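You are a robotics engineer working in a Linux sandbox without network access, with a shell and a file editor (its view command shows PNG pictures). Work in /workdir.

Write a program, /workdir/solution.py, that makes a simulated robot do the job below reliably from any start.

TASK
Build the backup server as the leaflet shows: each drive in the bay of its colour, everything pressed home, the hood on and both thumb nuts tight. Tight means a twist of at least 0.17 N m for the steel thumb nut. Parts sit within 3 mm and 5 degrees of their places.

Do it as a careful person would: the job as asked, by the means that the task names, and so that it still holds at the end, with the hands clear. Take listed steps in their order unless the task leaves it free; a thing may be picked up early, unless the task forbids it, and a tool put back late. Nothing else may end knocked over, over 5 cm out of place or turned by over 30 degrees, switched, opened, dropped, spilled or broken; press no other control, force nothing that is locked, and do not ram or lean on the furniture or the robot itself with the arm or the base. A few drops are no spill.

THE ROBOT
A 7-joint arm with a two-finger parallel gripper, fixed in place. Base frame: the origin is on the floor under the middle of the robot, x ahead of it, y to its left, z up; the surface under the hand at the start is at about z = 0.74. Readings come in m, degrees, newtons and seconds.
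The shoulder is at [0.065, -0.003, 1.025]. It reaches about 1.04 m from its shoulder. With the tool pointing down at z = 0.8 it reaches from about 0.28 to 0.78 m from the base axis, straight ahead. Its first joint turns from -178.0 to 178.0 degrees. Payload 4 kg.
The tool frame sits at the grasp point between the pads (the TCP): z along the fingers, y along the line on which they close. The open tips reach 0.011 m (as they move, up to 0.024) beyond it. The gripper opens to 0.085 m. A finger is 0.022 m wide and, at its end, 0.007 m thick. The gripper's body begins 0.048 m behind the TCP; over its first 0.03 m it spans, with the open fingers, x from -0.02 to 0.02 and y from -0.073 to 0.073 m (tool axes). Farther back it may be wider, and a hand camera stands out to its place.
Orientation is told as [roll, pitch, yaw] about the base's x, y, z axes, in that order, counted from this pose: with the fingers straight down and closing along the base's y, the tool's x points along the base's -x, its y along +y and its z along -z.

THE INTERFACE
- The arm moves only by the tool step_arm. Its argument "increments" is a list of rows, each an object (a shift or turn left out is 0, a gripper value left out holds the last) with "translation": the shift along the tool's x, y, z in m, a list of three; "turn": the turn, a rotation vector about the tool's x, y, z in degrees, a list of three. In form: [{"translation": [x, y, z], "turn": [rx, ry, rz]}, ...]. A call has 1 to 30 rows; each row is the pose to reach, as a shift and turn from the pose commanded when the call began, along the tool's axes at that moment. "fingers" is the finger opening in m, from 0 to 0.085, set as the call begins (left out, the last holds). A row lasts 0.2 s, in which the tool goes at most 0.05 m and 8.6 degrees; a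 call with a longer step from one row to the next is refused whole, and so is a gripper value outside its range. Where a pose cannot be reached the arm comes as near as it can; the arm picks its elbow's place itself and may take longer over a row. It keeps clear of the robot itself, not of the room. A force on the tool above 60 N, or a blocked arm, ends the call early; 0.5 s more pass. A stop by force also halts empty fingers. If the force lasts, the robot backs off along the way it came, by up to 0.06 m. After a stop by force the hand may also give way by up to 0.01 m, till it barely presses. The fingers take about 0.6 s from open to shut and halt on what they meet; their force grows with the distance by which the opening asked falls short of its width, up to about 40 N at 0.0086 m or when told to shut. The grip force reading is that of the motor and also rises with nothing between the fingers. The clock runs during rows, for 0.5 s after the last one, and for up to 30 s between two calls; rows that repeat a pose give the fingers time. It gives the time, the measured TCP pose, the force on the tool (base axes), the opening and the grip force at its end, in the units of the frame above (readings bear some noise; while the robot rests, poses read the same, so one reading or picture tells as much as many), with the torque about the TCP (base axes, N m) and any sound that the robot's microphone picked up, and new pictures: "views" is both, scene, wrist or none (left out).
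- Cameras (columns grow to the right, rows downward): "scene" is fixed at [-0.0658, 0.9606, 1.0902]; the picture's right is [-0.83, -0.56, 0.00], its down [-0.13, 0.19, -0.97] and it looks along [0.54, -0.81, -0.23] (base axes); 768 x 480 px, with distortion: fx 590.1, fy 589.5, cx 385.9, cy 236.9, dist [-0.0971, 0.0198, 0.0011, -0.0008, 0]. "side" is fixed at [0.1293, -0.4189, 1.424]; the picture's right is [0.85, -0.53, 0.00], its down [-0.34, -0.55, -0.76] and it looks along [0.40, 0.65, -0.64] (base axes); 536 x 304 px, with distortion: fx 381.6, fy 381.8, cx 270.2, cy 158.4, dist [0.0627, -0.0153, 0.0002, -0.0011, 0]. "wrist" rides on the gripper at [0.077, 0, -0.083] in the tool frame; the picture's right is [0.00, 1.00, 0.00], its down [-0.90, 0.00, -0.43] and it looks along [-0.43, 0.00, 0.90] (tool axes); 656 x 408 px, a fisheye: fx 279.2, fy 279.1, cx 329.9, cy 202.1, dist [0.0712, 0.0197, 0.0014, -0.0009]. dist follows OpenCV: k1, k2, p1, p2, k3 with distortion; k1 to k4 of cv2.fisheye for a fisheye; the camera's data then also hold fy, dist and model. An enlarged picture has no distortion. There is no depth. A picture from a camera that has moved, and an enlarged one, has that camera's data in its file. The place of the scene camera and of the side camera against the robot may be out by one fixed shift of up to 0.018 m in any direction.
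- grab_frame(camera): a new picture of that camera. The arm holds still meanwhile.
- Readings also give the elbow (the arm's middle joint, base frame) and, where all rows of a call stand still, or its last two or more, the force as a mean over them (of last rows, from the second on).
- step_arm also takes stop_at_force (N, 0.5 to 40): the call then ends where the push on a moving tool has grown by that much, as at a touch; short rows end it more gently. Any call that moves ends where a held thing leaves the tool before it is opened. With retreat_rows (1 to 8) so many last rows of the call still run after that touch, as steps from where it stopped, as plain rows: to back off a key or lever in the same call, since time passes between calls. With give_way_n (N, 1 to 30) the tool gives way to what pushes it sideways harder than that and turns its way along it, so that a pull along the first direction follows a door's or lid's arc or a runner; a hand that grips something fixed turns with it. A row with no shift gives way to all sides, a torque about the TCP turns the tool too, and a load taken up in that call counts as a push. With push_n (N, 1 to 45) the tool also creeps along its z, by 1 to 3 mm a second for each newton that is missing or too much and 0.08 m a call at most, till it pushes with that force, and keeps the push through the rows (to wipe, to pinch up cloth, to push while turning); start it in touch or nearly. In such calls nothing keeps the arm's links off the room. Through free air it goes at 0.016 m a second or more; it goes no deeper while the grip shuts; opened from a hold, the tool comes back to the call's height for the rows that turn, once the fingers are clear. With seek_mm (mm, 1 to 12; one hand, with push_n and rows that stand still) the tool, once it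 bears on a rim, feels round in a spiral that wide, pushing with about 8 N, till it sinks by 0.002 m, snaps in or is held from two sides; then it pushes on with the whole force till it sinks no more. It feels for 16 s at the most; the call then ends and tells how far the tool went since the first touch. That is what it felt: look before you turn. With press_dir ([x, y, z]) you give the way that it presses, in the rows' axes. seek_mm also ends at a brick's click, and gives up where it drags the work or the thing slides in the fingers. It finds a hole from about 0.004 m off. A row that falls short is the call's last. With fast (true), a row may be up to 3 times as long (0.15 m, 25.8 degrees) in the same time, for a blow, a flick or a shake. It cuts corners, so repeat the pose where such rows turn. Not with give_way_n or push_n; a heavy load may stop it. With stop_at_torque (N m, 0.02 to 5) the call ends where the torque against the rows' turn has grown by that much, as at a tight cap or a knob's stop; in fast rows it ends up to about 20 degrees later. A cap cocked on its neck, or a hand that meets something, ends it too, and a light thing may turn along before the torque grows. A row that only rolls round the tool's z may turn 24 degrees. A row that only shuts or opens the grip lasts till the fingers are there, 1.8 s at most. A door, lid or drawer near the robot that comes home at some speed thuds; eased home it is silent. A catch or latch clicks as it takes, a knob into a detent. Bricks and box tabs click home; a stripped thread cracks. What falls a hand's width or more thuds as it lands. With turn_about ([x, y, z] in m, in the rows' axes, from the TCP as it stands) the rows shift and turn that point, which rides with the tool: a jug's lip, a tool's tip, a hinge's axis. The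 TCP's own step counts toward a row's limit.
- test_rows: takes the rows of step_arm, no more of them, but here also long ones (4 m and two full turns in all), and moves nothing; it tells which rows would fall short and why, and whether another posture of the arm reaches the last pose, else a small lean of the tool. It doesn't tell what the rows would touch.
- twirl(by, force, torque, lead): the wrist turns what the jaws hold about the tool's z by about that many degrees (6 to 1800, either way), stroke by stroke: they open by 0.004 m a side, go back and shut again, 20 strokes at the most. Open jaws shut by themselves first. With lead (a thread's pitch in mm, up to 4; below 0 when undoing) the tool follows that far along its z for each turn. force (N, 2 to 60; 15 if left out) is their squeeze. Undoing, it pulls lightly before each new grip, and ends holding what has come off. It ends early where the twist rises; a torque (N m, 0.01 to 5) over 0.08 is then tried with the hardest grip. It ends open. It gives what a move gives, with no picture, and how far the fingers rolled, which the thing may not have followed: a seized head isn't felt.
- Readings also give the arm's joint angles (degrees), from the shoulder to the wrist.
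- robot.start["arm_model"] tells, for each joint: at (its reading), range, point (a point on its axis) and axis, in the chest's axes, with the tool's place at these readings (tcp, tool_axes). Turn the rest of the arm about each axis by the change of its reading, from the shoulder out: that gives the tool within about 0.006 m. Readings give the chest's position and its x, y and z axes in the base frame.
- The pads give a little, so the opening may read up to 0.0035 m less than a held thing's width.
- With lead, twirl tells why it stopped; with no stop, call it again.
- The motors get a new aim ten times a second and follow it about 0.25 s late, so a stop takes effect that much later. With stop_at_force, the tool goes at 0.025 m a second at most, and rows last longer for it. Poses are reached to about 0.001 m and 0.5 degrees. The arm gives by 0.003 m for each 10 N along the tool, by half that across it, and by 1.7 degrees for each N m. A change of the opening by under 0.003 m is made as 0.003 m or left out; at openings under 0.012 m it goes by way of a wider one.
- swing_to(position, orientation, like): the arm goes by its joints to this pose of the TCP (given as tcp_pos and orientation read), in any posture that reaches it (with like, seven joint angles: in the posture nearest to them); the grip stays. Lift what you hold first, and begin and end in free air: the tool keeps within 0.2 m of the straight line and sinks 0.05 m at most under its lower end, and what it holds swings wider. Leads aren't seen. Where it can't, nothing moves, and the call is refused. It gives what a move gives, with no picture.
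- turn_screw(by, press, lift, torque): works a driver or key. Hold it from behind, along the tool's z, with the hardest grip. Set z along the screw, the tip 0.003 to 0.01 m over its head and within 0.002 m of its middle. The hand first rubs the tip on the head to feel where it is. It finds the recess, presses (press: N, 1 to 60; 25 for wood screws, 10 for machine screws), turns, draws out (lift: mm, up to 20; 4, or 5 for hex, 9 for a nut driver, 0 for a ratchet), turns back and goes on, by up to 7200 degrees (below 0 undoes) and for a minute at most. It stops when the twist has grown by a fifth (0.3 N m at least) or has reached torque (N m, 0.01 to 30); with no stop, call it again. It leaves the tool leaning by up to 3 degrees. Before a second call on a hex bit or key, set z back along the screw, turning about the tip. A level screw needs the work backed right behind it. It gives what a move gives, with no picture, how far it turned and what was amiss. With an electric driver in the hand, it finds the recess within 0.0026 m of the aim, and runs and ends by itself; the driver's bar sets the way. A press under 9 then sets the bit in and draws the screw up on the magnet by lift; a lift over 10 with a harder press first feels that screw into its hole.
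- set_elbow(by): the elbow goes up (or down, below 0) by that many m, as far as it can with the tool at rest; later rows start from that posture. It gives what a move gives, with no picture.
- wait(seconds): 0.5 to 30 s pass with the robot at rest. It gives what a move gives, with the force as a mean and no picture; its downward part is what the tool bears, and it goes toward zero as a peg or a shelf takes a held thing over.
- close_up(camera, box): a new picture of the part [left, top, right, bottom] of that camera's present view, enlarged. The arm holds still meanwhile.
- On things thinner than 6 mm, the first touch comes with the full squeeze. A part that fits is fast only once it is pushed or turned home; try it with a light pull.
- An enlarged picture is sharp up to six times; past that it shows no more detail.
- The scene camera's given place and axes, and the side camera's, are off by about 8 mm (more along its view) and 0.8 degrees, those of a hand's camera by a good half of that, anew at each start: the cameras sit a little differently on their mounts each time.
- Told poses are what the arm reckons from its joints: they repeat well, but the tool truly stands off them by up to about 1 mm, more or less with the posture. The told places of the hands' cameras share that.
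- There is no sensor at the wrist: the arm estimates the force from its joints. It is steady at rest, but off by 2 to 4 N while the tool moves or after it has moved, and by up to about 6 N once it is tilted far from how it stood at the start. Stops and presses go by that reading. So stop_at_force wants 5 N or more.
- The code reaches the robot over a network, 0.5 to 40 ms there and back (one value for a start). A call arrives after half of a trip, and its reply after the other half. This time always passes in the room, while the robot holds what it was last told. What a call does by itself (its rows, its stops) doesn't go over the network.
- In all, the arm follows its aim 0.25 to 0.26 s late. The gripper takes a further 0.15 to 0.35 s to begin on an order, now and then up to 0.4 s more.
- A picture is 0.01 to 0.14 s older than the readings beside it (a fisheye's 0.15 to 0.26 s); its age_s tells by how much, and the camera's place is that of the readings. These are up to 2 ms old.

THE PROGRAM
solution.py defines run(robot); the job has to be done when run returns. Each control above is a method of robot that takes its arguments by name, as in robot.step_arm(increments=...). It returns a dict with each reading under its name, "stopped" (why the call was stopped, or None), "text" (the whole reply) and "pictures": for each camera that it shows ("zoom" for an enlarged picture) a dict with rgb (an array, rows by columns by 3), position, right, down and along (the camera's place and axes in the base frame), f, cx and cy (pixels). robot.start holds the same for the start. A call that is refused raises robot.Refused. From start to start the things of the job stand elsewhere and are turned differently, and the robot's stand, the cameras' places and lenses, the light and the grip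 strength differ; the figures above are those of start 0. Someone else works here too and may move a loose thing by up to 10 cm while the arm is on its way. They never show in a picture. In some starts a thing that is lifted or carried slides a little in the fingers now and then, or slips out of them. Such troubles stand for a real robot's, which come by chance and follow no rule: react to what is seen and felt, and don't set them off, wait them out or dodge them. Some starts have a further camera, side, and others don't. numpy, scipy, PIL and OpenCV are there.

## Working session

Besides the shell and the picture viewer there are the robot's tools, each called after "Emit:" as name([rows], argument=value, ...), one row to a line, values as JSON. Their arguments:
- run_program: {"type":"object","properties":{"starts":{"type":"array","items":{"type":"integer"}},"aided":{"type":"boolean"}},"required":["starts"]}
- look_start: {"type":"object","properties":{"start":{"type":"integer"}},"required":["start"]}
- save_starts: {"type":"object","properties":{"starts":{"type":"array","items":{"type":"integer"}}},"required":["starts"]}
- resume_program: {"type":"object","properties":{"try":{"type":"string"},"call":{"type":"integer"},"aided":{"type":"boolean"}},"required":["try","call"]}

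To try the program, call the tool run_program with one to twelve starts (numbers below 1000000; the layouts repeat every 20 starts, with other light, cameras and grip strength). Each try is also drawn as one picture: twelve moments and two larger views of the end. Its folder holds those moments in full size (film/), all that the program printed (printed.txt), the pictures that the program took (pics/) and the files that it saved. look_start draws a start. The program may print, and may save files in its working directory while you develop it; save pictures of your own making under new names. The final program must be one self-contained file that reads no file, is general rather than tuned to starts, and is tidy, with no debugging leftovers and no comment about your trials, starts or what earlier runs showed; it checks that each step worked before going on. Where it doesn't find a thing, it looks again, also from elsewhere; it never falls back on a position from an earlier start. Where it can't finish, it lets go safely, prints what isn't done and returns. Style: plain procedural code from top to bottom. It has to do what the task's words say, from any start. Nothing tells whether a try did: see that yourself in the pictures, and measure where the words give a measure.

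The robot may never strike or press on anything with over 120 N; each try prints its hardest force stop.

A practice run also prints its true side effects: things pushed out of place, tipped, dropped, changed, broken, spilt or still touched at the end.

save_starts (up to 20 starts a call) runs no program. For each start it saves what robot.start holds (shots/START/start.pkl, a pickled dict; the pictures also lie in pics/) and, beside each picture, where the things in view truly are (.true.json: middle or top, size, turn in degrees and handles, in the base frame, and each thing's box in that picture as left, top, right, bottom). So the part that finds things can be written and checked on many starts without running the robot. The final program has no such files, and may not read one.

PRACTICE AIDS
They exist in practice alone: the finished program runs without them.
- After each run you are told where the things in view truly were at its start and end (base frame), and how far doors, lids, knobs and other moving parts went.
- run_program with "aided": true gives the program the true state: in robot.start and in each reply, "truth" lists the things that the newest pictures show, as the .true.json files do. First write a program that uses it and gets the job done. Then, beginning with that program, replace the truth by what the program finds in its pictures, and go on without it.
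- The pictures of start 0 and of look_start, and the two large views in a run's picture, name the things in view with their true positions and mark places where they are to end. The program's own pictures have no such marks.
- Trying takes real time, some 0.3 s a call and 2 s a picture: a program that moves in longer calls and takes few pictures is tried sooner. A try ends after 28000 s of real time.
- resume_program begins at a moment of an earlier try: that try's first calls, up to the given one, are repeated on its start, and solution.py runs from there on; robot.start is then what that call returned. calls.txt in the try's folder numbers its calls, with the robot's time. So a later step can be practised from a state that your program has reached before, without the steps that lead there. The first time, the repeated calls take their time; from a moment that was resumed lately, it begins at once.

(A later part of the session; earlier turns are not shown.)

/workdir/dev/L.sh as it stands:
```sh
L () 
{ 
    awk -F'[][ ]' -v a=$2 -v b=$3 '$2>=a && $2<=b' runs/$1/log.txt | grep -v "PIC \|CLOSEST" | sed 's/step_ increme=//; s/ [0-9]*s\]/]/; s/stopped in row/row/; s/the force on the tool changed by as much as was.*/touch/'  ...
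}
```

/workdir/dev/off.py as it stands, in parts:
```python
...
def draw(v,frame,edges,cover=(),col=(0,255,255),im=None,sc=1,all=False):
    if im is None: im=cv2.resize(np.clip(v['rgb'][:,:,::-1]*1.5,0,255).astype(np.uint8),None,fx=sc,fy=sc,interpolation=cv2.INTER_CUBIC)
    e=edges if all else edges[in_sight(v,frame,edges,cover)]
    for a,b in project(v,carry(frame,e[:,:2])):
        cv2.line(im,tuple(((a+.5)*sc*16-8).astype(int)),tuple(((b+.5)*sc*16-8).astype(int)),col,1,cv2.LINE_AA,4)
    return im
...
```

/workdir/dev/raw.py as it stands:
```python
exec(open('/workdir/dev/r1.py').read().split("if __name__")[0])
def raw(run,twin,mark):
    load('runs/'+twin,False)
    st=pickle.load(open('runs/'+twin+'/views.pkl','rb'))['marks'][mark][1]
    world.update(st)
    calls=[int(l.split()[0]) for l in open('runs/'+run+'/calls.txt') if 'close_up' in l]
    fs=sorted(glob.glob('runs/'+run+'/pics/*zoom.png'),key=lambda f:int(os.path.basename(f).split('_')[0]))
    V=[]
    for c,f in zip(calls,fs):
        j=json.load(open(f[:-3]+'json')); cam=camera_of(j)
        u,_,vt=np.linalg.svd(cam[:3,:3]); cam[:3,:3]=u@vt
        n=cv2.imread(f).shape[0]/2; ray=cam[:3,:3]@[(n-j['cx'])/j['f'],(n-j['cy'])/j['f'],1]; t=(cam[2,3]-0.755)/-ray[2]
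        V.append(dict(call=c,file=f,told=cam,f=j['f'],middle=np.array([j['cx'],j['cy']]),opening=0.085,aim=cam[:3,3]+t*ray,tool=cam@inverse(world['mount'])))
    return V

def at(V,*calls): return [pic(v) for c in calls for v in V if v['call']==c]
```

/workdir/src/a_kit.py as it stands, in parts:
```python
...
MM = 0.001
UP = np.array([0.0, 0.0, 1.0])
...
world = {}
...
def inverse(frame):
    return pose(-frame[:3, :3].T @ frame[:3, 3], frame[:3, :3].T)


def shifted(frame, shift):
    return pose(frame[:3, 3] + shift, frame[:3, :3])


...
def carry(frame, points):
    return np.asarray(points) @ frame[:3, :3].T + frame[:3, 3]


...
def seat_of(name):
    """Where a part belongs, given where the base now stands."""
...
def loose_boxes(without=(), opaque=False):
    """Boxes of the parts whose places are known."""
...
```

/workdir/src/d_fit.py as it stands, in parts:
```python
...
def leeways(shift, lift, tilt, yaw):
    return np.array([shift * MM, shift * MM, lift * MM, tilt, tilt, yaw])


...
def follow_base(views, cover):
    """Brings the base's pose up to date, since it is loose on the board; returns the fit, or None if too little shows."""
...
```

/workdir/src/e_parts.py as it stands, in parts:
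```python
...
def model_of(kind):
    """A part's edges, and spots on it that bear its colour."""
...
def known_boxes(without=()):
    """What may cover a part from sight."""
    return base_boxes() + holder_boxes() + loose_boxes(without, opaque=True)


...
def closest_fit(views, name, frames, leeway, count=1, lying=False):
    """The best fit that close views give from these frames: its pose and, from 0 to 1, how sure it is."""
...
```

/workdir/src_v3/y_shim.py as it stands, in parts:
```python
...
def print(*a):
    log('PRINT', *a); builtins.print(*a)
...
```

```bash
cd /workdir && sed -n 200,262p runs/027_start109/calls.txt | tr '\n' ';'; echo; . dev/L.sh; L 028_start109 140 240 260 | grep -v "FOLLOW\|STILL" | cut -c1-230
```

```text
200 516.1 s close_up;201 520.0 s step_arm;202 520.1 s close_up;203 522.8 s step_arm;204 522.8 s close_up;205 525.7 s step_arm;206 529.1 s step_arm;207 533.8 s step_arm;208 533.8 s close_up;209 536.5 s step_arm;210 538.0 s step_arm;211 539.9 s step_arm;212 543.6 s step_arm;213 548.4 s step_arm;214 548.4 s close_up;215 549.6 s step_arm;216 551.2 s step_arm;217 553.7 s step_arm;218 555.4 s step_arm;219 556.7 s step_arm;220 559.0 s step_arm;221 562.2 s step_arm;222 562.2 s close_up;223 565.6 s step_arm;224 565.6 s close_up;225 569.9 s step_arm;226 570.0 s close_up;227 573.1 s step_arm;228 573.1 s close_up;229 576.0 s step_arm;230 578.6 s step_arm;231 582.4 s step_arm;232 582.4 s close_up;233 585.0 s step_arm;234 586.3 s step_arm;235 588.2 s step_arm;236 590.9 s step_arm;237 596.5 s step_arm;238 596.5 s close_up;239 597.7 s step_arm;240 599.5 s step_arm;241 602.1 s step_arm;242 603.8 s step_arm;243 604.9 s step_arm;244 607.2 s step_arm;245 611.6 s step_arm;246 611.6 s close_up;247 616.6 s step_arm;248 616.6 s close_up;249 620.3 s step_arm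;250 620.3 s close_up;251 622.8 s step_arm;252 622.8 s close_up;253 625.5 s step_arm;254 626.6 s step_arm;255 629.7 s step_arm;256 629.7 s close_up;257 632.5 s step_arm;258 633.8 s step_arm;259 635.7 s step_arm;260 639.1 s step_arm;261 645.5 s step_arm;262 645.5 s close_up;
[140] CHECK_SEAT heat sink True h -0.2 ERR [ 0.8  0.4 -0.1] dyaw 0.3 tilt 0/0 
[140] === DONE heat sink
[140] === INSTALL fan
[140] CHECK_SEAT fan False  
[141]    11 fingers=0.085 t336 [444.1 175.5 952.5] [-1.1, 23.3, 178.1] F [0.1, 1.0, 2.2] w84.9 J [35, 10, 2, 120, 23, 32, -52]  
[143]    9 fingers=0.085 t338 [571.9 174.2 953.9] [0.9, -16.2, 178.2] F [-2.4, -0.7, 0.1] w84.9 J [13, 49, -8, 51, 1, 96, -21]  
[144] RECOGNISE fan 1.10 [583.5 172.8 778.1] y-72.8 t[0. 0.] ERR [0.5 0.8 0.1] dyaw 0.2 tilt 0/0 
[144] PLAN fan ('cost 0.2', '[583.  174.5 808.3] y107.2 t[-6.7 -2.1]', 'w 20 open 34', 'twist 0', 'None') 0s
[145]    2 fingers=0.034 t341 [571.9 174.2 954. ] [0.9, -16.2, 178.2] F [-2.3, -0.7, 0.0] w34.5 J [13, 49, -8, 51, 1, 96, -21]  
[146]    14 t345 [582.8 175.  952.5] [-0.1, 6.8, 107.2] F [-0.9, 0.5, 1.6] w34.5 J [29, 37, 13, 72, -1, 72, -91]  
[147]    4 stop_at=12.0 t349 [583.1 174.1 854.8] [0.3, 7.2, 106.8] F [-0.1, -0.6, 1.5] w34.5 J [29, 44, 13, 79, -2, 59, -92]  
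[149]    4 stop_at=9.0 t352 [582.9 174.2 808. ] [-0.1, 6.9, 107.3] F [-1.3, 0.6, 2.7] w34.5 J [29, 47, 12, 82, -3, 52, -92]  
[150]    2 fingers=0.0 t353 [582.9 174.2 808. ] [-0.1, 6.9, 107.3] F [-0.8, 1.1, 2.7] w20.1 J [29, 47, 12, 82, -3, 52, -92]  
[151]    4 stop_at=20.0 t355 [583.2 174.9 838.7] [-0.1, 6.9, 107.3] F [-1.1, 0.9, 0.7] w20.1 J [29, 45, 13, 81, -2, 56, -92]  
[151] PICK_UP fan ok 
[152]    16 t359 [726.9 210.1 970.3] [-0.1, 7.2, -180.0] F [-0.1, 0.3, 1.6] w20.1 J [18, 56, -3, 31, 4, 86, -19]  
[153]    4 stop_at=12.0 t364 [726.7 211.  869.3] [0.0, 7.1, -179.7] F [-1.4, 0.8, 2.5] w20.1 J [18, 58, -2, 45, 5, 70, -20]  
[154] BRING_OVER_SEAT fan True ERR [-0.6  0.   0.4] dyaw 0.3 tilt 0/0 
[155]    2 stop_at=12.0 t365 [726.9 210.7 861.3] [0.0, 7.1, -179.7] F [-0.4, 0.4, 3.9] w20.1 J [18, 58, -2, 46, 5, 69, -20]  
[156]    7 stop_at=7.0 t366 [726.4 210.1 852.9] [0.0, 7.1, -179.6] F [-1.9, 0.9, 4.4] w20.1 J [18, 59, -2, 47, 5, 68, -20] row 5: touch
[157]    10 push_n=18.0 give_wa=2.0 t369 [726.3 210.1 845.6] [-0.3, 7.0, 179.9] F [-2.7, -0.2, 14.3] w20.1 J [17, 59, -2, 47, 4, 67, -20]  
[158]    10 push_n=40.0 give_wa=2.0 t371 [726.6 210.3 837.7] [0.3, 7.1, 179.8] F [-2.3, -0.7, 38.9] w20.1 J [18, 60, -2, 47, 5, 66, -21]  
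[159]    6 push_n=2.0 give_wa=2.0 t373 [725.6 210.1 837.8] [0.3, 7.2, 179.7] F [4.1, 1.8, 4.4] w20.1 J [18, 59, -2, 48, 5, 66, -21]  
[159] INSERT fan True fast True [-1.3 -0.3 -0.2] 
[160]    2 fingers=0.0261 t375 [725.7 210.1 837.7] [0.3, 7.2, 179.7] F [0.4, 0.1, 2.3] w25.5 J [18, 60, -2, 48, 5, 66, -21]  
[161]    4 stop_at=12.0 t377 [723.9 209.3 876.1] [0.3, 7.2, 179.7] F [-0.3, -1.1, 1.2] w25.5 J [18, 57, -2, 46, 4, 71, -20]  
[162]    10 fingers=0.0261 t380 [611.1 191.3 980. ] [-6.6, 32.3, 177.2] F [0.5, 0.7, 1.8] w25.5 J [19, 22, -5, 102, 22, 26, -42]  
[164]    8 fingers=0.085 t384 [694.5 227.8 964.7] [6.0, 5.5, -180.0] F [-0.2, -0.8, 2.7] w85.2 J [24, 55, 2, 34, 6, 88, -23]  
[165] CHECK_SEAT fan True h -0.2 ERR [-0.   0.4 -0.1] dyaw -0.4 tilt 1/0 
[165] === DONE fan
[165] === INSTALL filter
[165] CHECK_SEAT filter False  
[166]    15 fingers=0.085 t388 [507.8  64.5 965.4] [-18.2, 22.4, 114.5] F [0.2, 0.2, 1.6] w85.2 J [47, 14, 30, 117, 24, 32, -98]  
[168]    10 fingers=0.085 t391 [644.8  63.4 983. ] [17.2, 3.7, 120.5] F [-0.4, 2.0, 2.9] w85.2 J [14, 57, 16, 29, -2, 109, -65]  
[169] RECOGNISE filter 1.08 [600.5  15.4 785.6] y0.1 t[0. 0.] ERR [0.5 0.4 0.6] dyaw 0.1 tilt 0/0 
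[169] PLAN filter ('cost 0.2', '[598.5  15.4 827.4] y-179.9 t[ 0. -7.]', 'w 6 open 20', 'twist 0', 'None') 0s
[170]    2 fingers=0.02 t394 [644.9  63.5 983.3] [17.1, 3.7, 120.5] F [-0.1, 2.1, 2.8] w20.1 J [14, 57, 16, 29, -2, 109, -65]  
[171]    14 t397 [598.5  15.3 943.8] [0.0, 6.6, 180.0] F [1.4, 0.6, 3.7] w20.1 J [1, 31, -1, 84, 1, 58, -2]  
[172]    3 stop_at=12.0 t401 [599.   15.3 870.6] [0.2, 7.1, -180.0] F [0.0, 0.4, 4.9] w20.1 J [1, 36, 0, 90, 1, 46, -2]  
[174]    4 stop_at=9.0 t403 [598.3  15.4 827.1] [0.0, 7.3, -179.6] F [0.0, 1.2, 2.1] w20.1 J [1, 40, -1, 93, 1, 40, -2]  
[175]    2 fingers=0.0 t405 [598.3  15.3 827.2] [0.0, 7.3, -179.6] F [0.1, 0.9, 2.1] w6.0 J [1, 40, -1, 93, 1, 40, -2]  
[176]    4 stop_at=20.0 t406 [598.1  15.3 857.8] [0.0, 7.3, -179.6] F [-1.4, 0.8, -0.3] w6.0 J [1, 37, -1, 92, 1, 44, -2]  
[176] PICK_UP filter ok 
[177]    11 t409 [ 727.5  179.9 1009.5] [0.0, 7.0, -179.6] F [-1.9, 1.1, 0.9] w6.0 J [16, 55, 0, 26, 1, 92, -15]  
[178]    5 stop_at=12.0 t415 [727.1 179.1 888.5] [0.0, 7.0, 179.9] F [0.6, 0.8, 1.0] w6.0 J [16, 56, 0, 47, 2, 71, -16]  
[179] BRING_OVER_SEAT filter True ERR [ 1.1  0.1 -0.2] dyaw -0.1 tilt 0/0 
[180]    2 stop_at=12.0 t416 [726.7 179.2 880.2] [0.0, 7.0, -179.6] F [0.2, 0.0, 2.7] w6.0 J [16, 56, 0, 48, 2, 70, -16]  
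[181]    7 stop_at=7.0 t418 [726.9 179.2 866.3] [0.0, 6.9, 179.9] F [0.4, -0.3, 0.6] w6.0 J [16, 57, 0, 49, 2, 68, -16] row 6: touch
[182]    10 push_n=18.0 give_wa=2.0 t420 [726.9 179.1 857.2] [-0.2, 7.1, 179.8] F [-1.4, -1.5, 16.8] w6.0 J [16, 57, 0, 50, 2, 66, -16]  
[183]    6 push_n=2.0 give_wa=2.0 t422 [726.4 178.6 857.3] [-0.5, 7.0, 179.8] F [4.9, 0.0, 4.0] w6.0 J [16, 57, 0, 50, 1, 66, -16]  
[183] INSERT filter True fast True [-0.4 -0.1  0.1] 
[184]    2 fingers=0.012 t423 [724.7 178.6 856. ] [-0.3, 6.4, -179.7] F [0.9, 1.5, 2.8] w12.0 J [16, 57, 0, 50, 1, 67, -16]  
[185]    4 stop_at=12.0 t426 [724.3 178.1 896.1] [-0.3, 6.4, -179.7] F [-0.5, 0.5, -0.7] w12.0 J [16, 55, 0, 46, 1, 73, -16]  
[186]    19 fingers=0.012 t430 [679.  219.3 963.5] [-19.2, 7.0, 86.8] F [-0.4, 0.7, 2.9] w12.0 J [39, 43, 27, 65, -4, 60, -112]  
[188]    26 fingers=0.085 t437 [734.5 194.7 960.8] [1.4, 5.7, -121.8] F [-0.7, 0.8, 1.7] w84.9 J [12, 60, -11, 26, 7, 90, 41]  
[189] CHECK_SEAT filter True h -0.9 ERR [ 1.1  0.2 -1.3] dyaw 0.4 tilt 0/0 
[189] === DONE filter
[189] === INSTALL blue drive
[189] CHECK_SEAT blue drive False  
[190]    17 fingers=0.085 t441 [739.5 -22.8 955.9] [10.3, -3.1, -31.0] F [0.5, 0.6, 0.3] w84.9 J [-15, 54, -30, 44, 17, 78, 145]  
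[192]    20 fingers=0.085 t446 [722.3 -21.2 954.8] [-4.1, 5.6, -151.3] F [1.2, -0.8, 1.4] w84.9 J [-7, 53, -7, 40, -1, 84, 32]  
[193] RECOGNISE blue drive 1.06 [745.8   6.3 798.1] y0.3 t[0. 0.] ERR [0.8 0.3 0.1] dyaw 0.3 tilt 0/0 
[193] PLAN blue drive ('cost 0.2', '[744.    6.3 847.4] y-179.7 t[ 0. -7.]', 'w 15 open 29', 'twist 0', 'None') 0s
[194]    2 fingers=0.029 t449 [722.3 -21.3 955. ] [-4.1, 5.6, -151.3] F [1.2, -0.9, 1.2] w28.8 J [-7, 53, -7, 40, -1, 84, 32]  
[195]    7 t451 [744.2   7.  954. ] [-0.2, 7.2, -180.0] F [-0.8, 1.9, 2.5] w28.8 J [1, 52, 1, 42, -1, 79, 0]  
[196]    3 stop_at=12.0 t454 [743.5   5.7 894.3] [0.3, 6.8, -179.3] F [-0.6, 1.4, 2.9] w28.8 J [1, 54, 1, 49, -1, 70, 0]  
[198]    4 stop_at=9.0 t457 [743.8   6.6 847.8] [-0.1, 6.9, -179.9] F [0.0, -0.2, 2.0] w28.8 J [1, 56, 1, 53, -1, 64, 0]  
[199]    2 fingers=0.0 t458 [743.8   6.6 848.1] [-0.2, 6.9, -179.9] F [-0.4, -0.1, 2.8] w14.7 J [1, 56, 1, 53, -1, 64, 0]  
[200]    4 stop_at=20.0 t460 [744.3   6.3 877.9] [-0.1, 6.9, -179.9] F [-0.2, 1.6, -2.3] w14.7 J [1, 55, 1, 50, -1, 68, 0]  
[200] PICK_UP blue drive ok 
[201]    13 t464 [ 690.   229.  1051.3] [-0.2, 6.9, -179.9] F [0.1, 1.8, -0.1] w14.7 J [21, 51, 2, 26, 0, 97, -20]  
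[202]    5 stop_at=12.0 t470 [736.5 245.8 919.2] [0.1, 7.2, -179.9] F [-0.9, 0.2, 0.7] w14.7 J [22, 61, 3, 29, 0, 83, -20]  
[203] BRING_OVER_SEAT blue drive True ERR [ 0.7 -0.3  3.2] dyaw 0.1 tilt 0/1 
[204]    2 stop_at=12.0 t471 [737.1 246.3 910.9] [0.1, 7.2, -179.9] F [0.6, 2.0, -0.4] w14.7 J [22, 62, 3, 30, 0, 82, -20]  
[205]    10 stop_at=7.0 t474 [736.9 246.4 882.3] [0.0, 6.7, -179.5] F [-1.5, -0.4, 0.6] w14.7 J [22, 62, 2, 33, 0, 78, -20] row 10: touch
[206]    10 push_n=18.0 give_wa=2.0 t476 [738.5 247.1 881.8] [0.4, 6.2, -179.8] F [-2.2, -0.7, 16.0] w14.7 J [22, 64, 3, 30, 0, 81, -20]  
[207]    10 push_n=40.0 give_wa=2.0 t479 [737.  246.2 880.6] [0.0, 6.9, -179.7] F [-1.9, 0.3, 37.2] w14.7 J [22, 63, 3, 33, 0, 78, -20]  ['heard: snap']
[208]    6 push_n=2.0 give_wa=2.0 t481 [736.9 246.1 880.6] [0.0, 6.8, -179.7] F [6.5, 4.2, 2.1] w14.7 J [22, 62, 3, 34, 0, 78, -20]  
[208] INSERT blue drive True fast True [ 0.1 -0.4  2.5] 
[209]    2 fingers=0.0207 t482 [737.  246.2 880.8] [0.0, 6.8, -179.7] F [0.1, 1.8, 1.7] w20.4 J [22, 62, 3, 33, 0, 78, -20]  
[210]    4 stop_at=12.0 t485 [734.9 245.2 917.7] [0.0, 6.8, -179.2] F [0.4, 0.5, -0.1] w20.4 J [21, 61, 2, 29, 0, 83, -20]  
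[211]    16 fingers=0.0207 t488 [662.  279.7 967. ] [-19.9, 17.2, 115.4] F [0.8, 1.2, 1.5] w20.4 J [46, 41, 24, 70, 3, 52, -93]  
[213]    13 fingers=0.085 t493 [725.5 262.6 972.9] [6.5, 17.4, -179.2] F [-1.0, 1.2, 2.5] w85.2 J [29, 52, 6, 42, 8, 74, -28]  
[214] CHECK_SEAT blue drive True h -0.0 ERR [0.9 0.4 0.1] dyaw 0.2 tilt 0/0 
[214] === DONE blue drive
[214] === INSTALL green drive
[214] CHECK_SEAT green drive False  
[215]    9 fingers=0.085 t496 [626.4 101.6 968.6] [-0.2, 33.3, 179.7] F [-1.3, 0.3, 2.6] w85.2 J [20, 22, 8, 105, 12, 21, -24]  
[217]    8 fingers=0.085 t498 [715.6 100.5 955.8] [0.0, 4.4, 179.9] F [-0.1, 0.1, 3.1] w85.2 J [9, 51, -1, 44, 1, 81, -9]  
[218] RECOGNISE green drive 1.02 [745.3 100.1 798.1] y-0.0 t[0. 0.] ERR [0.3 0.1 0.1] dyaw -0.0 tilt 0/0 
[218] PLAN green drive ('cost 0.4', '[741.6 100.1 847. ] y180.0 t[ -0. -15.]', 'w 15 open 29', 'twist 0', 'None') 0s
[219]    2 fingers=0.029 t501 [715.6 100.5 956. ] [0.0, 4.4, 179.9] F [-0.1, 0.1, 3.0] w29.1 J [9, 51, -1, 44, 1, 81, -9]  
[220]    4 t502 [741.7 100.6 957.6] [0.3, 15.0, 180.0] F [0.2, -1.0, 1.4] w29.1 J [10, 46, 0, 55, 3, 64, -10]  
[221]    3 stop_at=12.0 t506 [741.6  99.9 895.6] [-0.2, 15.1, 179.9] F [-0.2, 0.9, 3.7] w29.1 J [9, 48, 0, 62, 3, 55, -11]  
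[223]    4 stop_at=9.0 t508 [741.1  99.9 846.8] [0.3, 14.9, 180.0] F [-0.8, -0.4, 2.7] w29.1 J [10, 52, 0, 65, 3, 49, -11]  
[224]    2 fingers=0.0 t510 [741.1  99.9 847. ] [0.3, 15.0, 180.0] F [-0.3, -0.5, 2.8] w14.7 J [10, 51, 0, 65, 3, 49, -11]  
[225]    4 stop_at=20.0 t512 [742.  100.1 876.9] [0.3, 14.9, 180.0] F [-1.0, 1.1, -0.7] w14.7 J [10, 50, 0, 63, 3, 53, -11]  
[225] PICK_UP green drive ok 
[226]    11 t515 [ 718.3  271.5 1050.3] [-0.1, 15.2, -179.6] F [1.2, 1.3, 1.3] w14.7 J [26, 51, 2, 27, 4, 88, -24]  
[227]    5 stop_at=12.0 t521 [734.4 279.4 917.9] [-0.3, 14.8, 180.0] F [0.8, 0.5, 0.2] w14.7 J [26, 55, 2, 43, 4, 68, -26]  
[228] BRING_OVER_SEAT green drive True ERR [ 0.5 -0.3 -0.1] dyaw 0.1 tilt 0/0 
[229]    2 stop_at=12.0 t522 [734.5 279.3 909.9] [0.4, 15.1, -179.9] F [0.1, 0.4, 2.1] w14.7 J [26, 56, 3, 44, 5, 67, -26]  
[230]    10 stop_at=7.0 t525 [734.6 279.1 878.3] [0.0, 15.0, -179.5] F [-0.4, 1.9, 3.1] w14.7 J [26, 57, 2, 48, 5, 62, -26]  
[231]    10 push_n=18.0 give_wa=2.0 t527 [735.3 279.3 878. ] [0.0, 14.6, 179.5] F [-1.4, 1.2, 15.6] w14.7 J [26, 57, 3, 46, 4, 63, -27]  
[232]    10 push_n=40.0 give_wa=2.0 t530 [734.3 279.2 876.9] [0.0, 15.0, 179.5] F [-2.9, -0.5, 2.9] w14.7 J [26, 57, 3, 48, 4, 62, -27] row 10: the arm was blocked; the commanded pose is now the  ['heard: snap']
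[233]    6 push_n=2.0 give_wa=2.0 t532 [734.2 279.2 876.9] [0.0, 15.0, 179.5] F [-1.4, 1.2, -0.6] w14.7 J [26, 57, 3, 48, 4, 62, -27]  
[233] INSERT green drive True fast True [-0.7  0.1 -0.1] 
[234]    2 fingers=0.0207 t533 [734.7 279.3 877.4] [0.0, 15.0, 179.5] F [-1.0, 0.4, 1.9] w21.3 J [26, 57, 3, 48, 4, 62, -27]  
[235]    4 stop_at=12.0 t535 [735.2 278.7 917.8] [0.0, 15.1, 179.5] F [-0.5, 1.3, 2.3] w21.3 J [26, 55, 3, 43, 4, 68, -26]  
[236]    15 fingers=0.0207 t539 [663.4 312.8 966.5] [-20.1, 16.6, 114.1] F [-1.1, -0.1, 2.0] w21.3 J [47, 43, 24, 65, 3, 56, -97]  
[238]    13 fingers=0.085 t543 [725.8 296.7 972.5] [7.0, 17.4, 179.8] F [0.3, 0.9, 1.9] w85.2 J [32, 56, 7, 32, 8, 80, -30]  
[239] CHECK_SEAT green drive True h 0.2 ERR [1.  0.6 0.3] dyaw -0.4 tilt 0/0 
[239] === DONE green drive
[239] === INSTALL yellow drive
[239] CHECK_SEAT yellow drive False  
[240]    13 fingers=0.085 t547 [625.  -38.7 968. ] [-0.3, 33.5, 178.6] F [-0.2, 0.1, 1.2] w85.2 J [-10, 21, -6, 107, 0, 19, 4]  
```

```bash
cd /workdir && cat > /tmp/a.py <<'E'
exec(open('/workdir/dev/raw.py').read())
V=raw('027_start109','028_start109','fan')
print([ (v['call'],np.round(carry(inverse(world['base']),v['aim'])[:2]*1000).astype(int).tolist()) for v in V if 220<v['call']<290])
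vs=at(V,222,224)
base=follow_base(vs,loose_boxes(opaque=True)); print(fmt(base))
seen=base@inverse(world['base'])
name='fan'; world['parts'][name]['pose']=seat_of(name)
guess = shifted(seen @ seat_of(name), UP * 2 * MM)
f,s=closest_fit(vs,name,guess[None],leeways(1,3,.5,1)); print(s,fmt(inverse(seat_of(name))@inverse(seen)@f))
ims=[draw(v,f,model_of('fan')[0],known_boxes([name])) for v in vs]
cv2.imwrite('v/s.png',np.hstack([cv2.resize(i,(700,700)) for i in ims]))
E
python /tmp/a.py
```

```text
[(222, [46, -63]), (224, [21, -76]), (226, [-96, -259]), (228, [-114, -256]), (232, [-122, -252]), (238, [-26, -100]), (246, [40, -107]), (248, [20, -108]), (250, [58, -272]), (252, [37, -273]), (256, [19, -273]), (262, [-13, -32]), (271, [60, -37]), (273, [18, -39]), (275, [59, -179]), (277, [38, -179]), (281, [22, -179]), (287, [-8, 1])]
[710.3 280.4 747.7] yaw 0.1 tilt [0. 0.]
0.916735770852646 [0.9 1.1 1.3] yaw -0.2 tilt [-0.5  0.4]
```

```bash
cd /workdir && for d in src_v1 src_v2 src_v3; do echo == $d; ls -la --time-style=full-iso $d/h_job.py; sed -n '/^def insert/,/^def move_part/p' $d/h_job.py | grep -n "press\|fast"; done; for r in runs/02[0-8]*/; do [ -f $r/log.txt ] && awk -v r=$r '/=== INSTALL/{n=$5} (n=="fan"||n=="filter") && /push_n=(18|40)/{for(i=1;i<=NF;i++) if($i ~ /^t[0-9]+$/){z=$(i+3)}; sub(/\]/,"",z); printf "%s:%s:%s ", n, ($0 ~ /push_n=18/ ? 18:40), z} (n=="fan"||n=="filter") && /INSERT/{printf "[%s] ", $NF} (n=="fan"||n=="filter") && /CHECK_SEAT.*True/{printf "h%s | ", $7} END{print r}' $r/log.txt; done | cut -c1-220
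```

```text
== src_v1
-rw-r--r-- 1 agent agent 11660 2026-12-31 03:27:35.291248017 +0000 src_v1/h_job.py
2:    """Lowers the part into its slot or onto its stud, feels for the way in if it catches, and presses it home."""
14:        press(8, seek_mm=4)
16:        press(40 if part['kind'] not in ('fan', 'filter') else 20, give_way_n=2)
18:    press(2, rows=6, give_way_n=2)
23:# ---------------------------------------------------------------- making parts fast
41:def press_on_top(name):
56:            press(45)
60:            press(2, rows=6)
92:    """Makes a part that is in its slot or on its stud fast; True once it is home, None if it isn't there."""
104:            press_on_top(name)
== src_v2
-rw-r--r-- 1 agent agent 10429 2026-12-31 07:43:20.285676804 +0000 src_v2/h_job.py
2:    """Lowers the load into its slot or onto its studs, feels for the way in where it catches, and presses it home.
17:            press(8, seek_mm=spiral)
19:            press(40, give_way_n=2)
22:        press(2, rows=6, give_way_n=2)
23:        part.update(fast=world['snaps'] > snaps, presses=0)
24:        if part['fast'] or not on_rim():
== src_v3
-rw-r--r-- 1 agent agent 11056 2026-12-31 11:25:56.172382192 +0000 src_v3/h_job.py
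2:    """Lowers the load into its slot or onto its studs, feels for the way in where it catches, and presses it home.
16:            press(8, seek_mm=spiral)
19:                press(force, give_way_n=2)
22:        press(2, rows=6, give_way_n=2)
23:        part['fast'] = world['snapped'] if KINDS[part['kind']].get('latch') else name not in STUDS and abs(height()) < 3 * MM
24:        if part['fast'] or height() < rim_height(name) - 3 * MM:
runs/020_start11/
fan:40:847.8 [9.4]] h-0.9 | filter:40:861.1 [0.2]] h-0.3 | runs/020_start15/
runs/020_start16/
fan:40:838.5 [-0.2]] h-0.7 | filter:40:861.6 [-0.2]] h-0.7 | runs/020_start19/
fan:40:839.1 [-0.3]] h-0.4 | filter:40:861.3 [-0.2]] h-0.8 | runs/020_start6/
fan:40:838.5 []] h-0.4 | filter:40:857.2 [-0.5]] h-0.2 | runs/020_start9/
runs/021_start9/
fan:40:837.8 [-0.3]] h-1.0 | filter:40:861.5 [-0.2]] h-0.5 | runs/022_start47/
h6.2 | h-0.5 | filter:40:860.8 []] h-0.7 | runs/022_start48/
fan:40:837.2 [-0.8]] h-0.3 | h-0.4 | runs/022_start52/
fan:40:837.8 [-0.1]] h-0.7 | filter:40:861.8 [-0.2]] h0.1 | runs/022_start53/
fan:18:842.9 fan:40:826. [-6.9]] h-1.1 | filter:18:861.8 filter:40:861.4 [-0.2]] h-0.4 | runs/023_start70/
fan:18:848. fan:40:837.2 [-0.3]] filter:18:861.8 filter:40:861. [-0.4]] h-0.7 | runs/024_start67/
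fan:18:838.3 fan:40:837.6 [-0.1]] h-0.8 | filter:18:860.1 filter:40:860. [0.5]] h-0.2 | runs/024_start68/
fan:18:837.7 fan:40:837.3 [-0.2]] h-1.0 | filter:18:856.7 filter:40:856.5 []] h-0.6 | runs/024_start69/
fan:18:838.9 fan:40:838.2 [-0.3]] h-0.8 | filter:18:862.6 filter:40:861.7 [-0.1]] h-1.2 | runs/024_start71/
fan:18:848.2 fan:40:837.5 [-0.3]] h-0.7 | filter:18:860. filter:40:859.7 [-0.2]] h-1.6 | runs/024_start72/
fan:18:839.2 fan:40:838.2 [-0.4]] h-0.5 | filter:18:861.3 filter:40:861. [-0.1]] h-1.0 | runs/024_start73/
fan:18:854.3 fan:40:844. [-0.2]] h-0.7 | filter:18:871.5 filter:40:871.2 [9.4]] h-0.6 | h-1.1 | runs/024_start74/
fan:18:845.7 fan:40:838.6 [-0.2]] h-0.6 | filter:18:862. filter:40:861.6 [0.1]] h-0.0 | runs/024_start76/
fan:18:850.1 fan:40:848.5 []] h-0.5 | h-0.2 | filter:18:861.1 [0.5]] h-0.2 | runs/025_start81/
fan:18:847.8 fan:40:837. [-0.6]] h-0.4 | filter:18:861.2 [-0.1]] h-1.1 | runs/025_start83/
fan:18:849.6 fan:40:838.9 [-0.3]] h-0.8 | filter:18:863.3 [0.2]] h-0.7 | runs/025_start86/
fan:18:849.2 fan:40:841.3 [3.8]] h-0.3 | h-0.3 | filter:18:860.5 [0.1]] h-0.5 | runs/025_start87/
fan:18:839.3 [0.4]] h-0.6 | filter:18:857.3 [0.6]] h-0.3 | runs/025_start89/
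fan:18:835. [0.8]] h0.2 | filter:18:862.5 [0.3]] h-0.2 | runs/025_start97/
fan:18:846.5 fan:40:838.1 [-0.4]] h-0.7 | filter:18:860.5 [0.4]] h-0.3 | runs/025_start98/
fan:18:837.4 [-0.2]] h-0.6 | filter:18:860.4 [-0.2]] h-0.2 | runs/025_start99/
runs/026_start89/
fan:18:848.6 fan:40:837.4 [-0.1]] h-0.5 | filter:18:861.1 [-0.3]] h-0.9 | runs/028_start100/
fan:18:849. fan:40:839.6 []] h-0.6 | filter:18:862.6 [0.3]] h-0.5 | runs/028_start105/
fan:18:845.6 fan:40:837.7 [-0.2]] h-0.2 | filter:18:857.2 [0.1]] h-0.9 | runs/028_start109/
fan:18:851. fan:40:839.4 [-0.4]] h-0.3 | filter:18:862.2 [0.8]] h-0.1 | runs/028_start111/
```

View /workdir/v/s.png

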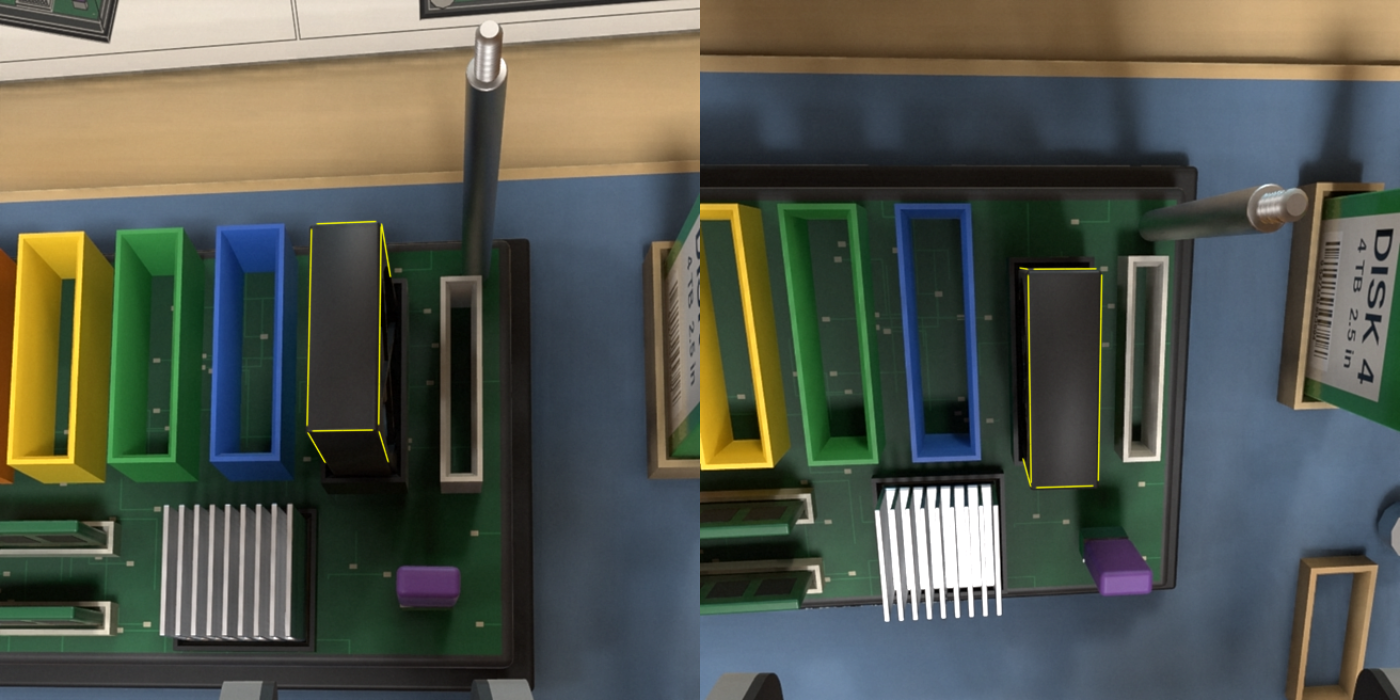

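```bash
cd /workdir && for r in runs/02[2-8]*/; do [ -f $r/log.txt ] && awk -v r=$r '/=== INSTALL/{n=$5} (n=="hood") && /push_n=(18|40)/{for(i=1;i<=NF;i++) if($i ~ /^t[0-9]+$/){z=$(i+3)}; sub(/\]/,"",z); printf "%s:%s%s ", ($0 ~ /push_n=18/ ? 18:40), z, ($0 ~ /blocked|above|left the/ ? "!!":"")} (n=="hood") && /INSERT/{printf "[%s %s] ", $(NF-1),$NF} (n=="hood") && /CHECK_SEAT.*True/{printf "h%s | ", $7} END{print r}' $r/log.txt; done | cut -c1-220; sed -n '/^def insert/,/^def move_part/p' src_v3/h_job.py | sed -n 12,26p
```

```text
40:920.2 [-0.9 -0.3]] h0.6 | runs/022_start47/
40:916.5 [-0.6 -4.5]] h1.1 | runs/022_start48/
40:920.2 [0.9 -0.2]] h0.7 | runs/022_start52/
40:933.7 40:933. [0.1 23.1]] 40:929.6 [-3.9 8.8]] h14.3 | 40:933.4 40:927.7 [6. ]] h12.9 | 40:934.6 40:927.9 [-0.1 6.3]] 40:929. [-6.9 7.4]] 40:931.7 [-7.6 9.9]] runs/022_start53/
18:919.2 40:918.8 [-0. ]] h0.3 | runs/023_start70/
18:921.5 40:920.2 [-0.4 -0.6]] h0.4 | runs/024_start67/
18:920. 40:919.7 [0.4 -0.2]] h0.9 | runs/024_start68/
18:959.8 18:952.7 [13.4 44.5]] 18:955.9 18:956.4 [9.1 48.4]] 18:960.2 18:955.7 [3.5 46.5]] 18:947.8 18:947. [11.8 39.1]] 18:953.3 18:948.9 [11.6 42.1]] 18:951.8 18:951.8 [9.4 43.4]] 18:962.8 18:951.4 [10.4 43.9]] 18:964.
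18:923.4 40:919. [-0.9 -0.8]] h-0.2 | runs/024_start71/
18:926.3 40:926.1 [1.2 6.3]] h1.7 | h1.3 | runs/024_start72/
18:925.6 40:919.5 [-0.2 -0.7]] h1.0 | runs/024_start73/
18:919. 40:918.3 [-1. ]] h0.5 | runs/024_start74/
18:922.8 40:921.5 [-1.7 1.9]] h-0.5 | runs/024_start76/
18:921.2 [-0.4 -0.2]] h1.0 | runs/025_start81/
18:922. 40:918.2 [-0.5 0.6]] h0.3 | runs/025_start83/
18:923.7 40:919.6 [0.2 -0.3]] h0.7 | runs/025_start86/
18:927.5 40:921.9 [-0.1 1.8]] h0.2 | runs/025_start87/
18:922.1 [-0.1 1.6]] h2.2 | h1.7 | runs/025_start89/
18:926.1 40:925.4 [0.7 4.4]] h0.2 | h0.2 | runs/025_start97/
18:917.6 [0.4 0.1]] h0.2 | runs/025_start98/
18:918.7 [-0.3 0.1]] h0.3 | runs/025_start99/
runs/026_start89/
18:921.1 [0.3 0.7]] h0.9 | runs/028_start100/
18:921. [0.7 0.6]] h1.5 | runs/028_start105/
18:921.1 [1.1 1.2]] h1.4 | runs/028_start109/
18:922. [1. ]] h0.4 | runs/028_start111/
    for spiral in (4, 9):
        if not slide(shifted(goal, UP * (entry_height(name) + 5 * MM)) @ inverse(held), stop_at_force=12):
            slide(goal @ inverse(held), stride=0.004, stop_at_force=7)
        if holding(width) and (height() > rim_height(name) - 3 * MM or name in STUDS):
            press(8, seek_mm=spiral)
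        for force, highest in ((18, np.inf), (40, 0.013)):
            if holding(width) and name not in STUDS and height() < highest:
                press(force, give_way_n=2)
        if not holding(width):
            return False
        press(2, rows=6, give_way_n=2)
        part['fast'] = world['snapped'] if KINDS[part['kind']].get('latch') else name not in STUDS and abs(height()) < 3 * MM
        if part['fast'] or height() < rim_height(name) - 3 * MM:
            return True
        rise(0.012, stop_at_force=15)
```

```bash
cd /workdir && for r in runs/02[0-8]*/; do [ -f $r/log.txt ] && grep -B4 "left the tool" $r/log.txt | grep "left the tool\|PICK_UP" | sed 's/ J \[.*\] row/ row/; s/ F \[[^]]*\]//' | cut -c1-170 | sed "s|^|${r:5:12} |"; done | grep -A1 "nut" | grep -v "^--" | head -70
```

```text
024_start74/ [406 1353s] PICK_UP near nut ok 
024_start74/ [407 1356s]    step_ increme=11 t950 [577.5 295.7 960.9] [-0.3, -0.2, -121.7] w0.0 J [24, 44, -13, 57, 9, 80, 24] stopped in row 9: the held thing left the tool; the comm
025_start97/ [391 1639s] PICK_UP far nut ok 
025_start97/ [392 1641s]    step_ increme=15 t1089 [330.1 276.1 921.3] [11.7, 0.6, -121.6] w0.0 J [48, 19, -9, 111, 19, 51, -10] stopped in row 4: the held thing left the tool; the co
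028_start105 [413 1501s] PICK_UP far nut ok 
028_start105 [414 1502s]    step_ increme=14 t1162 [329.9 279.5 909. ] [13.5, -0.5, -117.2] w0.0 J [48, 20, -11, 112, 23, 50, -11] stopped in row 4: the held thing left the tool; the 
```

```bash
cd /workdir && python dev/sum.py runs/028_start105 runs/025_start97 runs/028_start111 runs/028_start100; . dev/L.sh; n=$(grep -n "SLIP\|left the tool" runs/028_start105/log.txt | cut -c1-60); echo "$n"
```

```text
## runs/028_start105
  heat sin: R.93/1 P40 !still !pick@118 R.92/1 P40 SLIP@129 !pick@131 R.97/1 P40 I* h-0.3
  near nut: R.95/2 P23 I h6.6 !T h-0.8 T h-1.1
  far nut: R.90/1(15/15) P23 SLIP@414 !bring@414 R.36/259 S R.68/424 R.57/420 R.52/414 R.40/314 R.78/400 noplan P15via !pick@475 R.71/395 R.89/404 noplan P15via !still !pick@487 R.78/399 noplan P15via !still !pick@495 R.73/403 P23via !still !pick@503 R.97/396 P23via !still !pick@511 R.86/395 P23via !still !pick@519 R.81/405 noplan P23via !still !pick@527 R.80/398 P23via !still !pick@535 R.69/402 R.68/400 R.92/399 noplan P23via 
## runs/025_start97
  hood: R1./1 P16 I h0.2 press* h0.2
  far nut: R.95/1(14/14) P23 SLIP@392 !bring@392 R.39/235 S R.50/423 R.45/221 R.38/297 R.56/333 R.49/330 R.36/233 S R.52/425 R.50/274 R.58/426 R.56/427 R.64/425 R.39/216 R.35/229 S R.53/473 R.58/427 R.49/425 R.47/615 R.36/639 R.40/251 FAILED@542
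## runs/028_start111
  near mem: R1./2 P4 I* h3.2[1,0,4|0/3] press* h-0.7
  far nut: S R.78/1(90/90) P23 !pick@410 R.46/7(112/91) S R.75/2(91/91) P15via R.72/2(90/90) P23 I h6.4 T h0.7
## runs/028_start100
  heat sin: R1./1 P40via R.96/1 P40 I* h-0.1
185:[129 432s]    step_ increme=4 stop_at=20.0 t318 [423.3 4
627:[414 1502s]    step_ increme=14 t1162 [329.9 279.5 909. 
905:[563 2017s]    step_ increme=4 stop_at=20.0 t1579 [476.7
```

```bash
cd /workdir && . dev/L.sh; L 028_start105 403 418 230; L 025_start97 383 394 230; L 028_start111 398 412 230
```

```text
[403]    19 fingers=0.085 t1137 [295.  216.8 962.1] [17.1, -6.4, -59.8] F [-1.3, -0.2, -2.0] w85.2 J [33, 0, -22, 127, 19, 41, 54]  
[405]    20 fingers=0.085 t1141 [347.5 241.6 969.7] [-10.1, -13.7, -148.1] F [-1.4, 0.7, -1.1] w85.2 J [27, 23, -6, 94, -8, 76, 0]  
[406] RECOGNISE far nut 0.90 [335.3 277.3 749.3] y4.1 t[ -0.3 -14.7] ERR [0.3 0.3 0.3] dyaw -55.9 tilt 15/15 
[406] PLAN far nut ('cost 0.9', '[330.3 279.6 772.3] y-116.8 t[ -6.6 -11.6]', 'w 23 open 37', 'twist 0', 'None') 2s
[407]    2 fingers=0.0374 t1146 [347.6 241.6 969.8] [-10.1, -13.6, -148.1] F [-1.4, 0.6, -1.0] w37.6 J [27, 23, -6, 94, -8, 76, 0]  
[408]    10 t1148 [322.  283.9 969.4] [13.1, -0.5, -116.7] F [-0.1, -1.3, -1.5] w37.6 J [48, 15, -12, 106, 19, 60, -6]  
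[409]    5 stop_at=12.0 t1156 [323.2 282.2 809.2] [13.5, -0.8, -116.7] F [-1.5, -1.2, -2.0] w37.6 J [53, 32, -6, 118, 31, 33, -22]  
[410] STILL_THERE far nut True ERR [0.3 0.3 0.3] dyaw -55.9 tilt 15/15 
[411]    3 stop_at=9.0 t1158 [330.2 279.7 772.5] [13.5, -0.7, -116.7] F [-1.1, 0.3, -1.3] w37.6 J [55, 37, -2, 120, 34, 27, -25]  
[412]    2 fingers=0.0 t1159 [329.9 279.6 771.6] [13.5, -0.7, -117.2] F [-0.8, 0.3, -0.2] w24.0 J [55, 37, -2, 120, 34, 27, -25]  
[413]    4 stop_at=20.0 t1161 [330.2 279.6 802.5] [13.5, -0.7, -117.2] F [-0.4, 0.5, -2.6] w24.0 J [53, 33, -5, 118, 32, 32, -22]  
[413] PICK_UP far nut ok 
[414]    14 t1162 [329.9 279.5 909. ] [13.5, -0.5, -117.2] F [-0.3, 0.5, -2.7] w0.0 J [48, 20, -11, 112, 23, 50, -11] row 4: the held thing left the tool; the commanded pose is  
[414] BRING_OVER_SEAT far nut FAILED ERR [ -0.1   0.5 137.6] dyaw -56.3 tilt 15/15 
[415]    2 fingers=0.006 t1164 [330.4 279.7 909.3] [13.5, -0.6, -117.2] F [-0.1, 0.7, -3.4] w6.0 J [48, 21, -11, 112, 23, 50, -11]  ['heard: thud']
[416]    4 stop_at=12.0 t1166 [321.2 283.8 947.7] [13.5, -0.6, -117.2] F [-1.7, -1.0, -1.4] w6.0 J [48, 17, -13, 108, 21, 57, -9]  
[417]    11 fingers=0.085 t1170 [ 559.2  180.9 1022.3] [17.9, 37.9, -107.7] F [-1.8, -0.1, -2.7] w85.2 J [-32, 20, -49, 110, -19, 22, 71]  
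[383]    20 fingers=0.085 t1068 [347.8 235.2 969.4] [-10.5, -13.4, -147.3] F [1.7, 0.3, 1.1] w85.3 J [27, 23, -6, 95, -8, 76, 2]  
[384] RECOGNISE far nut 0.95 [334.9 273.4 749.1] y13.9 t[  0.2 -13.7] ERR [ 0.9 -0.6  0.1] dyaw -26.1 tilt 14/14 
[384] PLAN far nut ('cost 0.9', '[330.5 275.4 772.3] y-121.8 t[ -5.8 -10. ]', 'w 23 open 37', 'twist 0', 'None') 2s
[385]    2 fingers=0.0374 t1072 [347.8 235.2 969.5] [-10.5, -13.4, -147.3] F [1.7, 0.3, 1.0] w38.0 J [27, 23, -6, 95, -8, 76, 2]  
[386]    9 t1075 [323.8 279.8 968.3] [11.5, 0.6, -121.5] F [0.8, 0.5, 0.4] w38.0 J [47, 15, -11, 106, 17, 60, -8]  
[387]    5 stop_at=12.0 t1082 [324.4 277.9 808.4] [11.6, 0.1, -122.1] F [1.4, 0.4, 1.7] w38.0 J [53, 32, -3, 119, 26, 32, -20]  
[388] STILL_THERE far nut True ERR [ 0.9 -0.6  0.1] dyaw -26.1 tilt 14/14 
[389]    3 stop_at=9.0 t1084 [330.6 275.6 772.8] [11.6, 0.2, -121.6] F [0.8, 0.1, 1.5] w38.0 J [54, 36, 0, 120, 28, 26, -22]  
[390]    2 fingers=0.0 t1085 [330.6 275.4 772.7] [11.5, 0.7, -121.6] F [0.1, -0.6, 1.9] w22.5 J [54, 36, 0, 120, 28, 25, -22]  
[391]    4 stop_at=20.0 t1087 [330.8 276.1 802.7] [11.5, 0.7, -121.6] F [-0.2, 1.1, -0.7] w22.5 J [52, 32, -3, 119, 26, 30, -20]  
[391] PICK_UP far nut ok 
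[392]    15 t1089 [330.1 276.1 921.3] [11.7, 0.6, -121.6] F [0.6, 1.1, -0.2] w0.0 J [48, 19, -9, 111, 19, 51, -10] row 4: the held thing left the tool; the commanded pose is  ['heard: thud']
[392] BRING_OVER_SEAT far nut FAILED ERR [  0.5  -0.1 148.8] dyaw -25.9 tilt 14/14 
[393]    2 fingers=0.006 t1090 [330.2 276.2 921.2] [11.8, 0.5, -121.6] F [0.5, 1.0, 0.1] w6.0 J [48, 19, -9, 111, 19, 51, -10]  ['heard: thud, thud']
[394]    4 stop_at=12.0 t1092 [323.  280.1 960.6] [11.8, 0.5, -121.6] F [2.0, 0.5, 1.7] w6.0 J [48, 15, -10, 107, 17, 58, -8]  
[398] TAKE_STOCK far nu:None stands 10 (5s)
[399]    21 fingers=0.085 t1067 [397.4 146.  969. ] [17.2, -7.0, -58.8] F [1.4, -1.5, -1.5] w85.0 J [9, 3, -19, 123, 12, 37, 86]  
[401]    17 fingers=0.085 t1071 [473.7 142.1 967.3] [-17.6, -6.1, -117.2] F [1.4, 0.3, 1.5] w85.0 J [8, 34, -10, 77, -2, 86, 45]  
[402] RECOGNISE far nut 0.78 [430.7 208.2 751.4] y-13.1 t[ 14.6 -89. ] ERR [0.7 0.2 0.4] dyaw -23.1 tilt 90/90 
[402] PLAN far nut ('cost 2.1', '[412.  211.3 772.9] y17.2 t[-12.5 -41.6]', 'w 23 open 28', 'twist 60', 'None') 1s
[403]    2 fingers=0.0284 t1075 [473.7 142.1 967.4] [-17.5, -6.1, -117.2] F [1.6, 0.2, 1.6] w28.9 J [8, 34, -10, 77, -2, 86, 45]  
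[404]    27 t1081 [409.5 230.7 969.2] [-27.5, -34.9, 25.6] F [0.4, -0.2, -3.0] w28.9 J [40, 19, -30, 121, 66, 60, 85]  
[405]    5 stop_at=12.0 t1088 [408.7 228.4 817. ] [-28.2, -34.6, 26.3] F [0.7, 1.7, -3.1] w28.9 J [47, 42, -23, 129, 90, 58, 50]  
[406] STILL_THERE far nut True ERR [0.7 0.2 0.4] dyaw -23.1 tilt 90/90 
[407]    4 stop_at=9.0 t1091 [411.7 211.1 772.8] [-27.8, -34.8, 26.1] F [1.4, 1.3, -2.8] w28.9 J [46, 50, -20, 132, 101, 58, 38]  
[408]    2 fingers=0.0 t1092 [409.4 212.7 777. ] [-27.9, -35.1, 26.2] F [-4.8, 0.5, 7.2] w0.0 J [47, 49, -20, 132, 100, 59, 38]  
[409]    2 fingers=0.006 t1094 [409.5 212.2 777.2] [-27.9, -35.1, 26.3] F [1.1, 0.1, -3.1] w5.9 J [47, 49, -20, 132, 100, 59, 38]  
[410]    4 stop_at=12.0 t1096 [409.8 227.  810.4] [-27.9, -35.1, 26.3] F [1.5, 1.8, -2.8] w5.9 J [47, 43, -22, 130, 93, 58, 47]  
[410] PICK_UP far nut FAILED 
[410] CHECK_SEAT far nut False  
[411]    12 fingers=0.006 t1100 [427.1 206.5 974.8] [0.0, -16.2, 17.0] F [1.5, -0.9, 0.1] w5.9 J [-12, 17, -55, 111, 28, 47, 140]  
```

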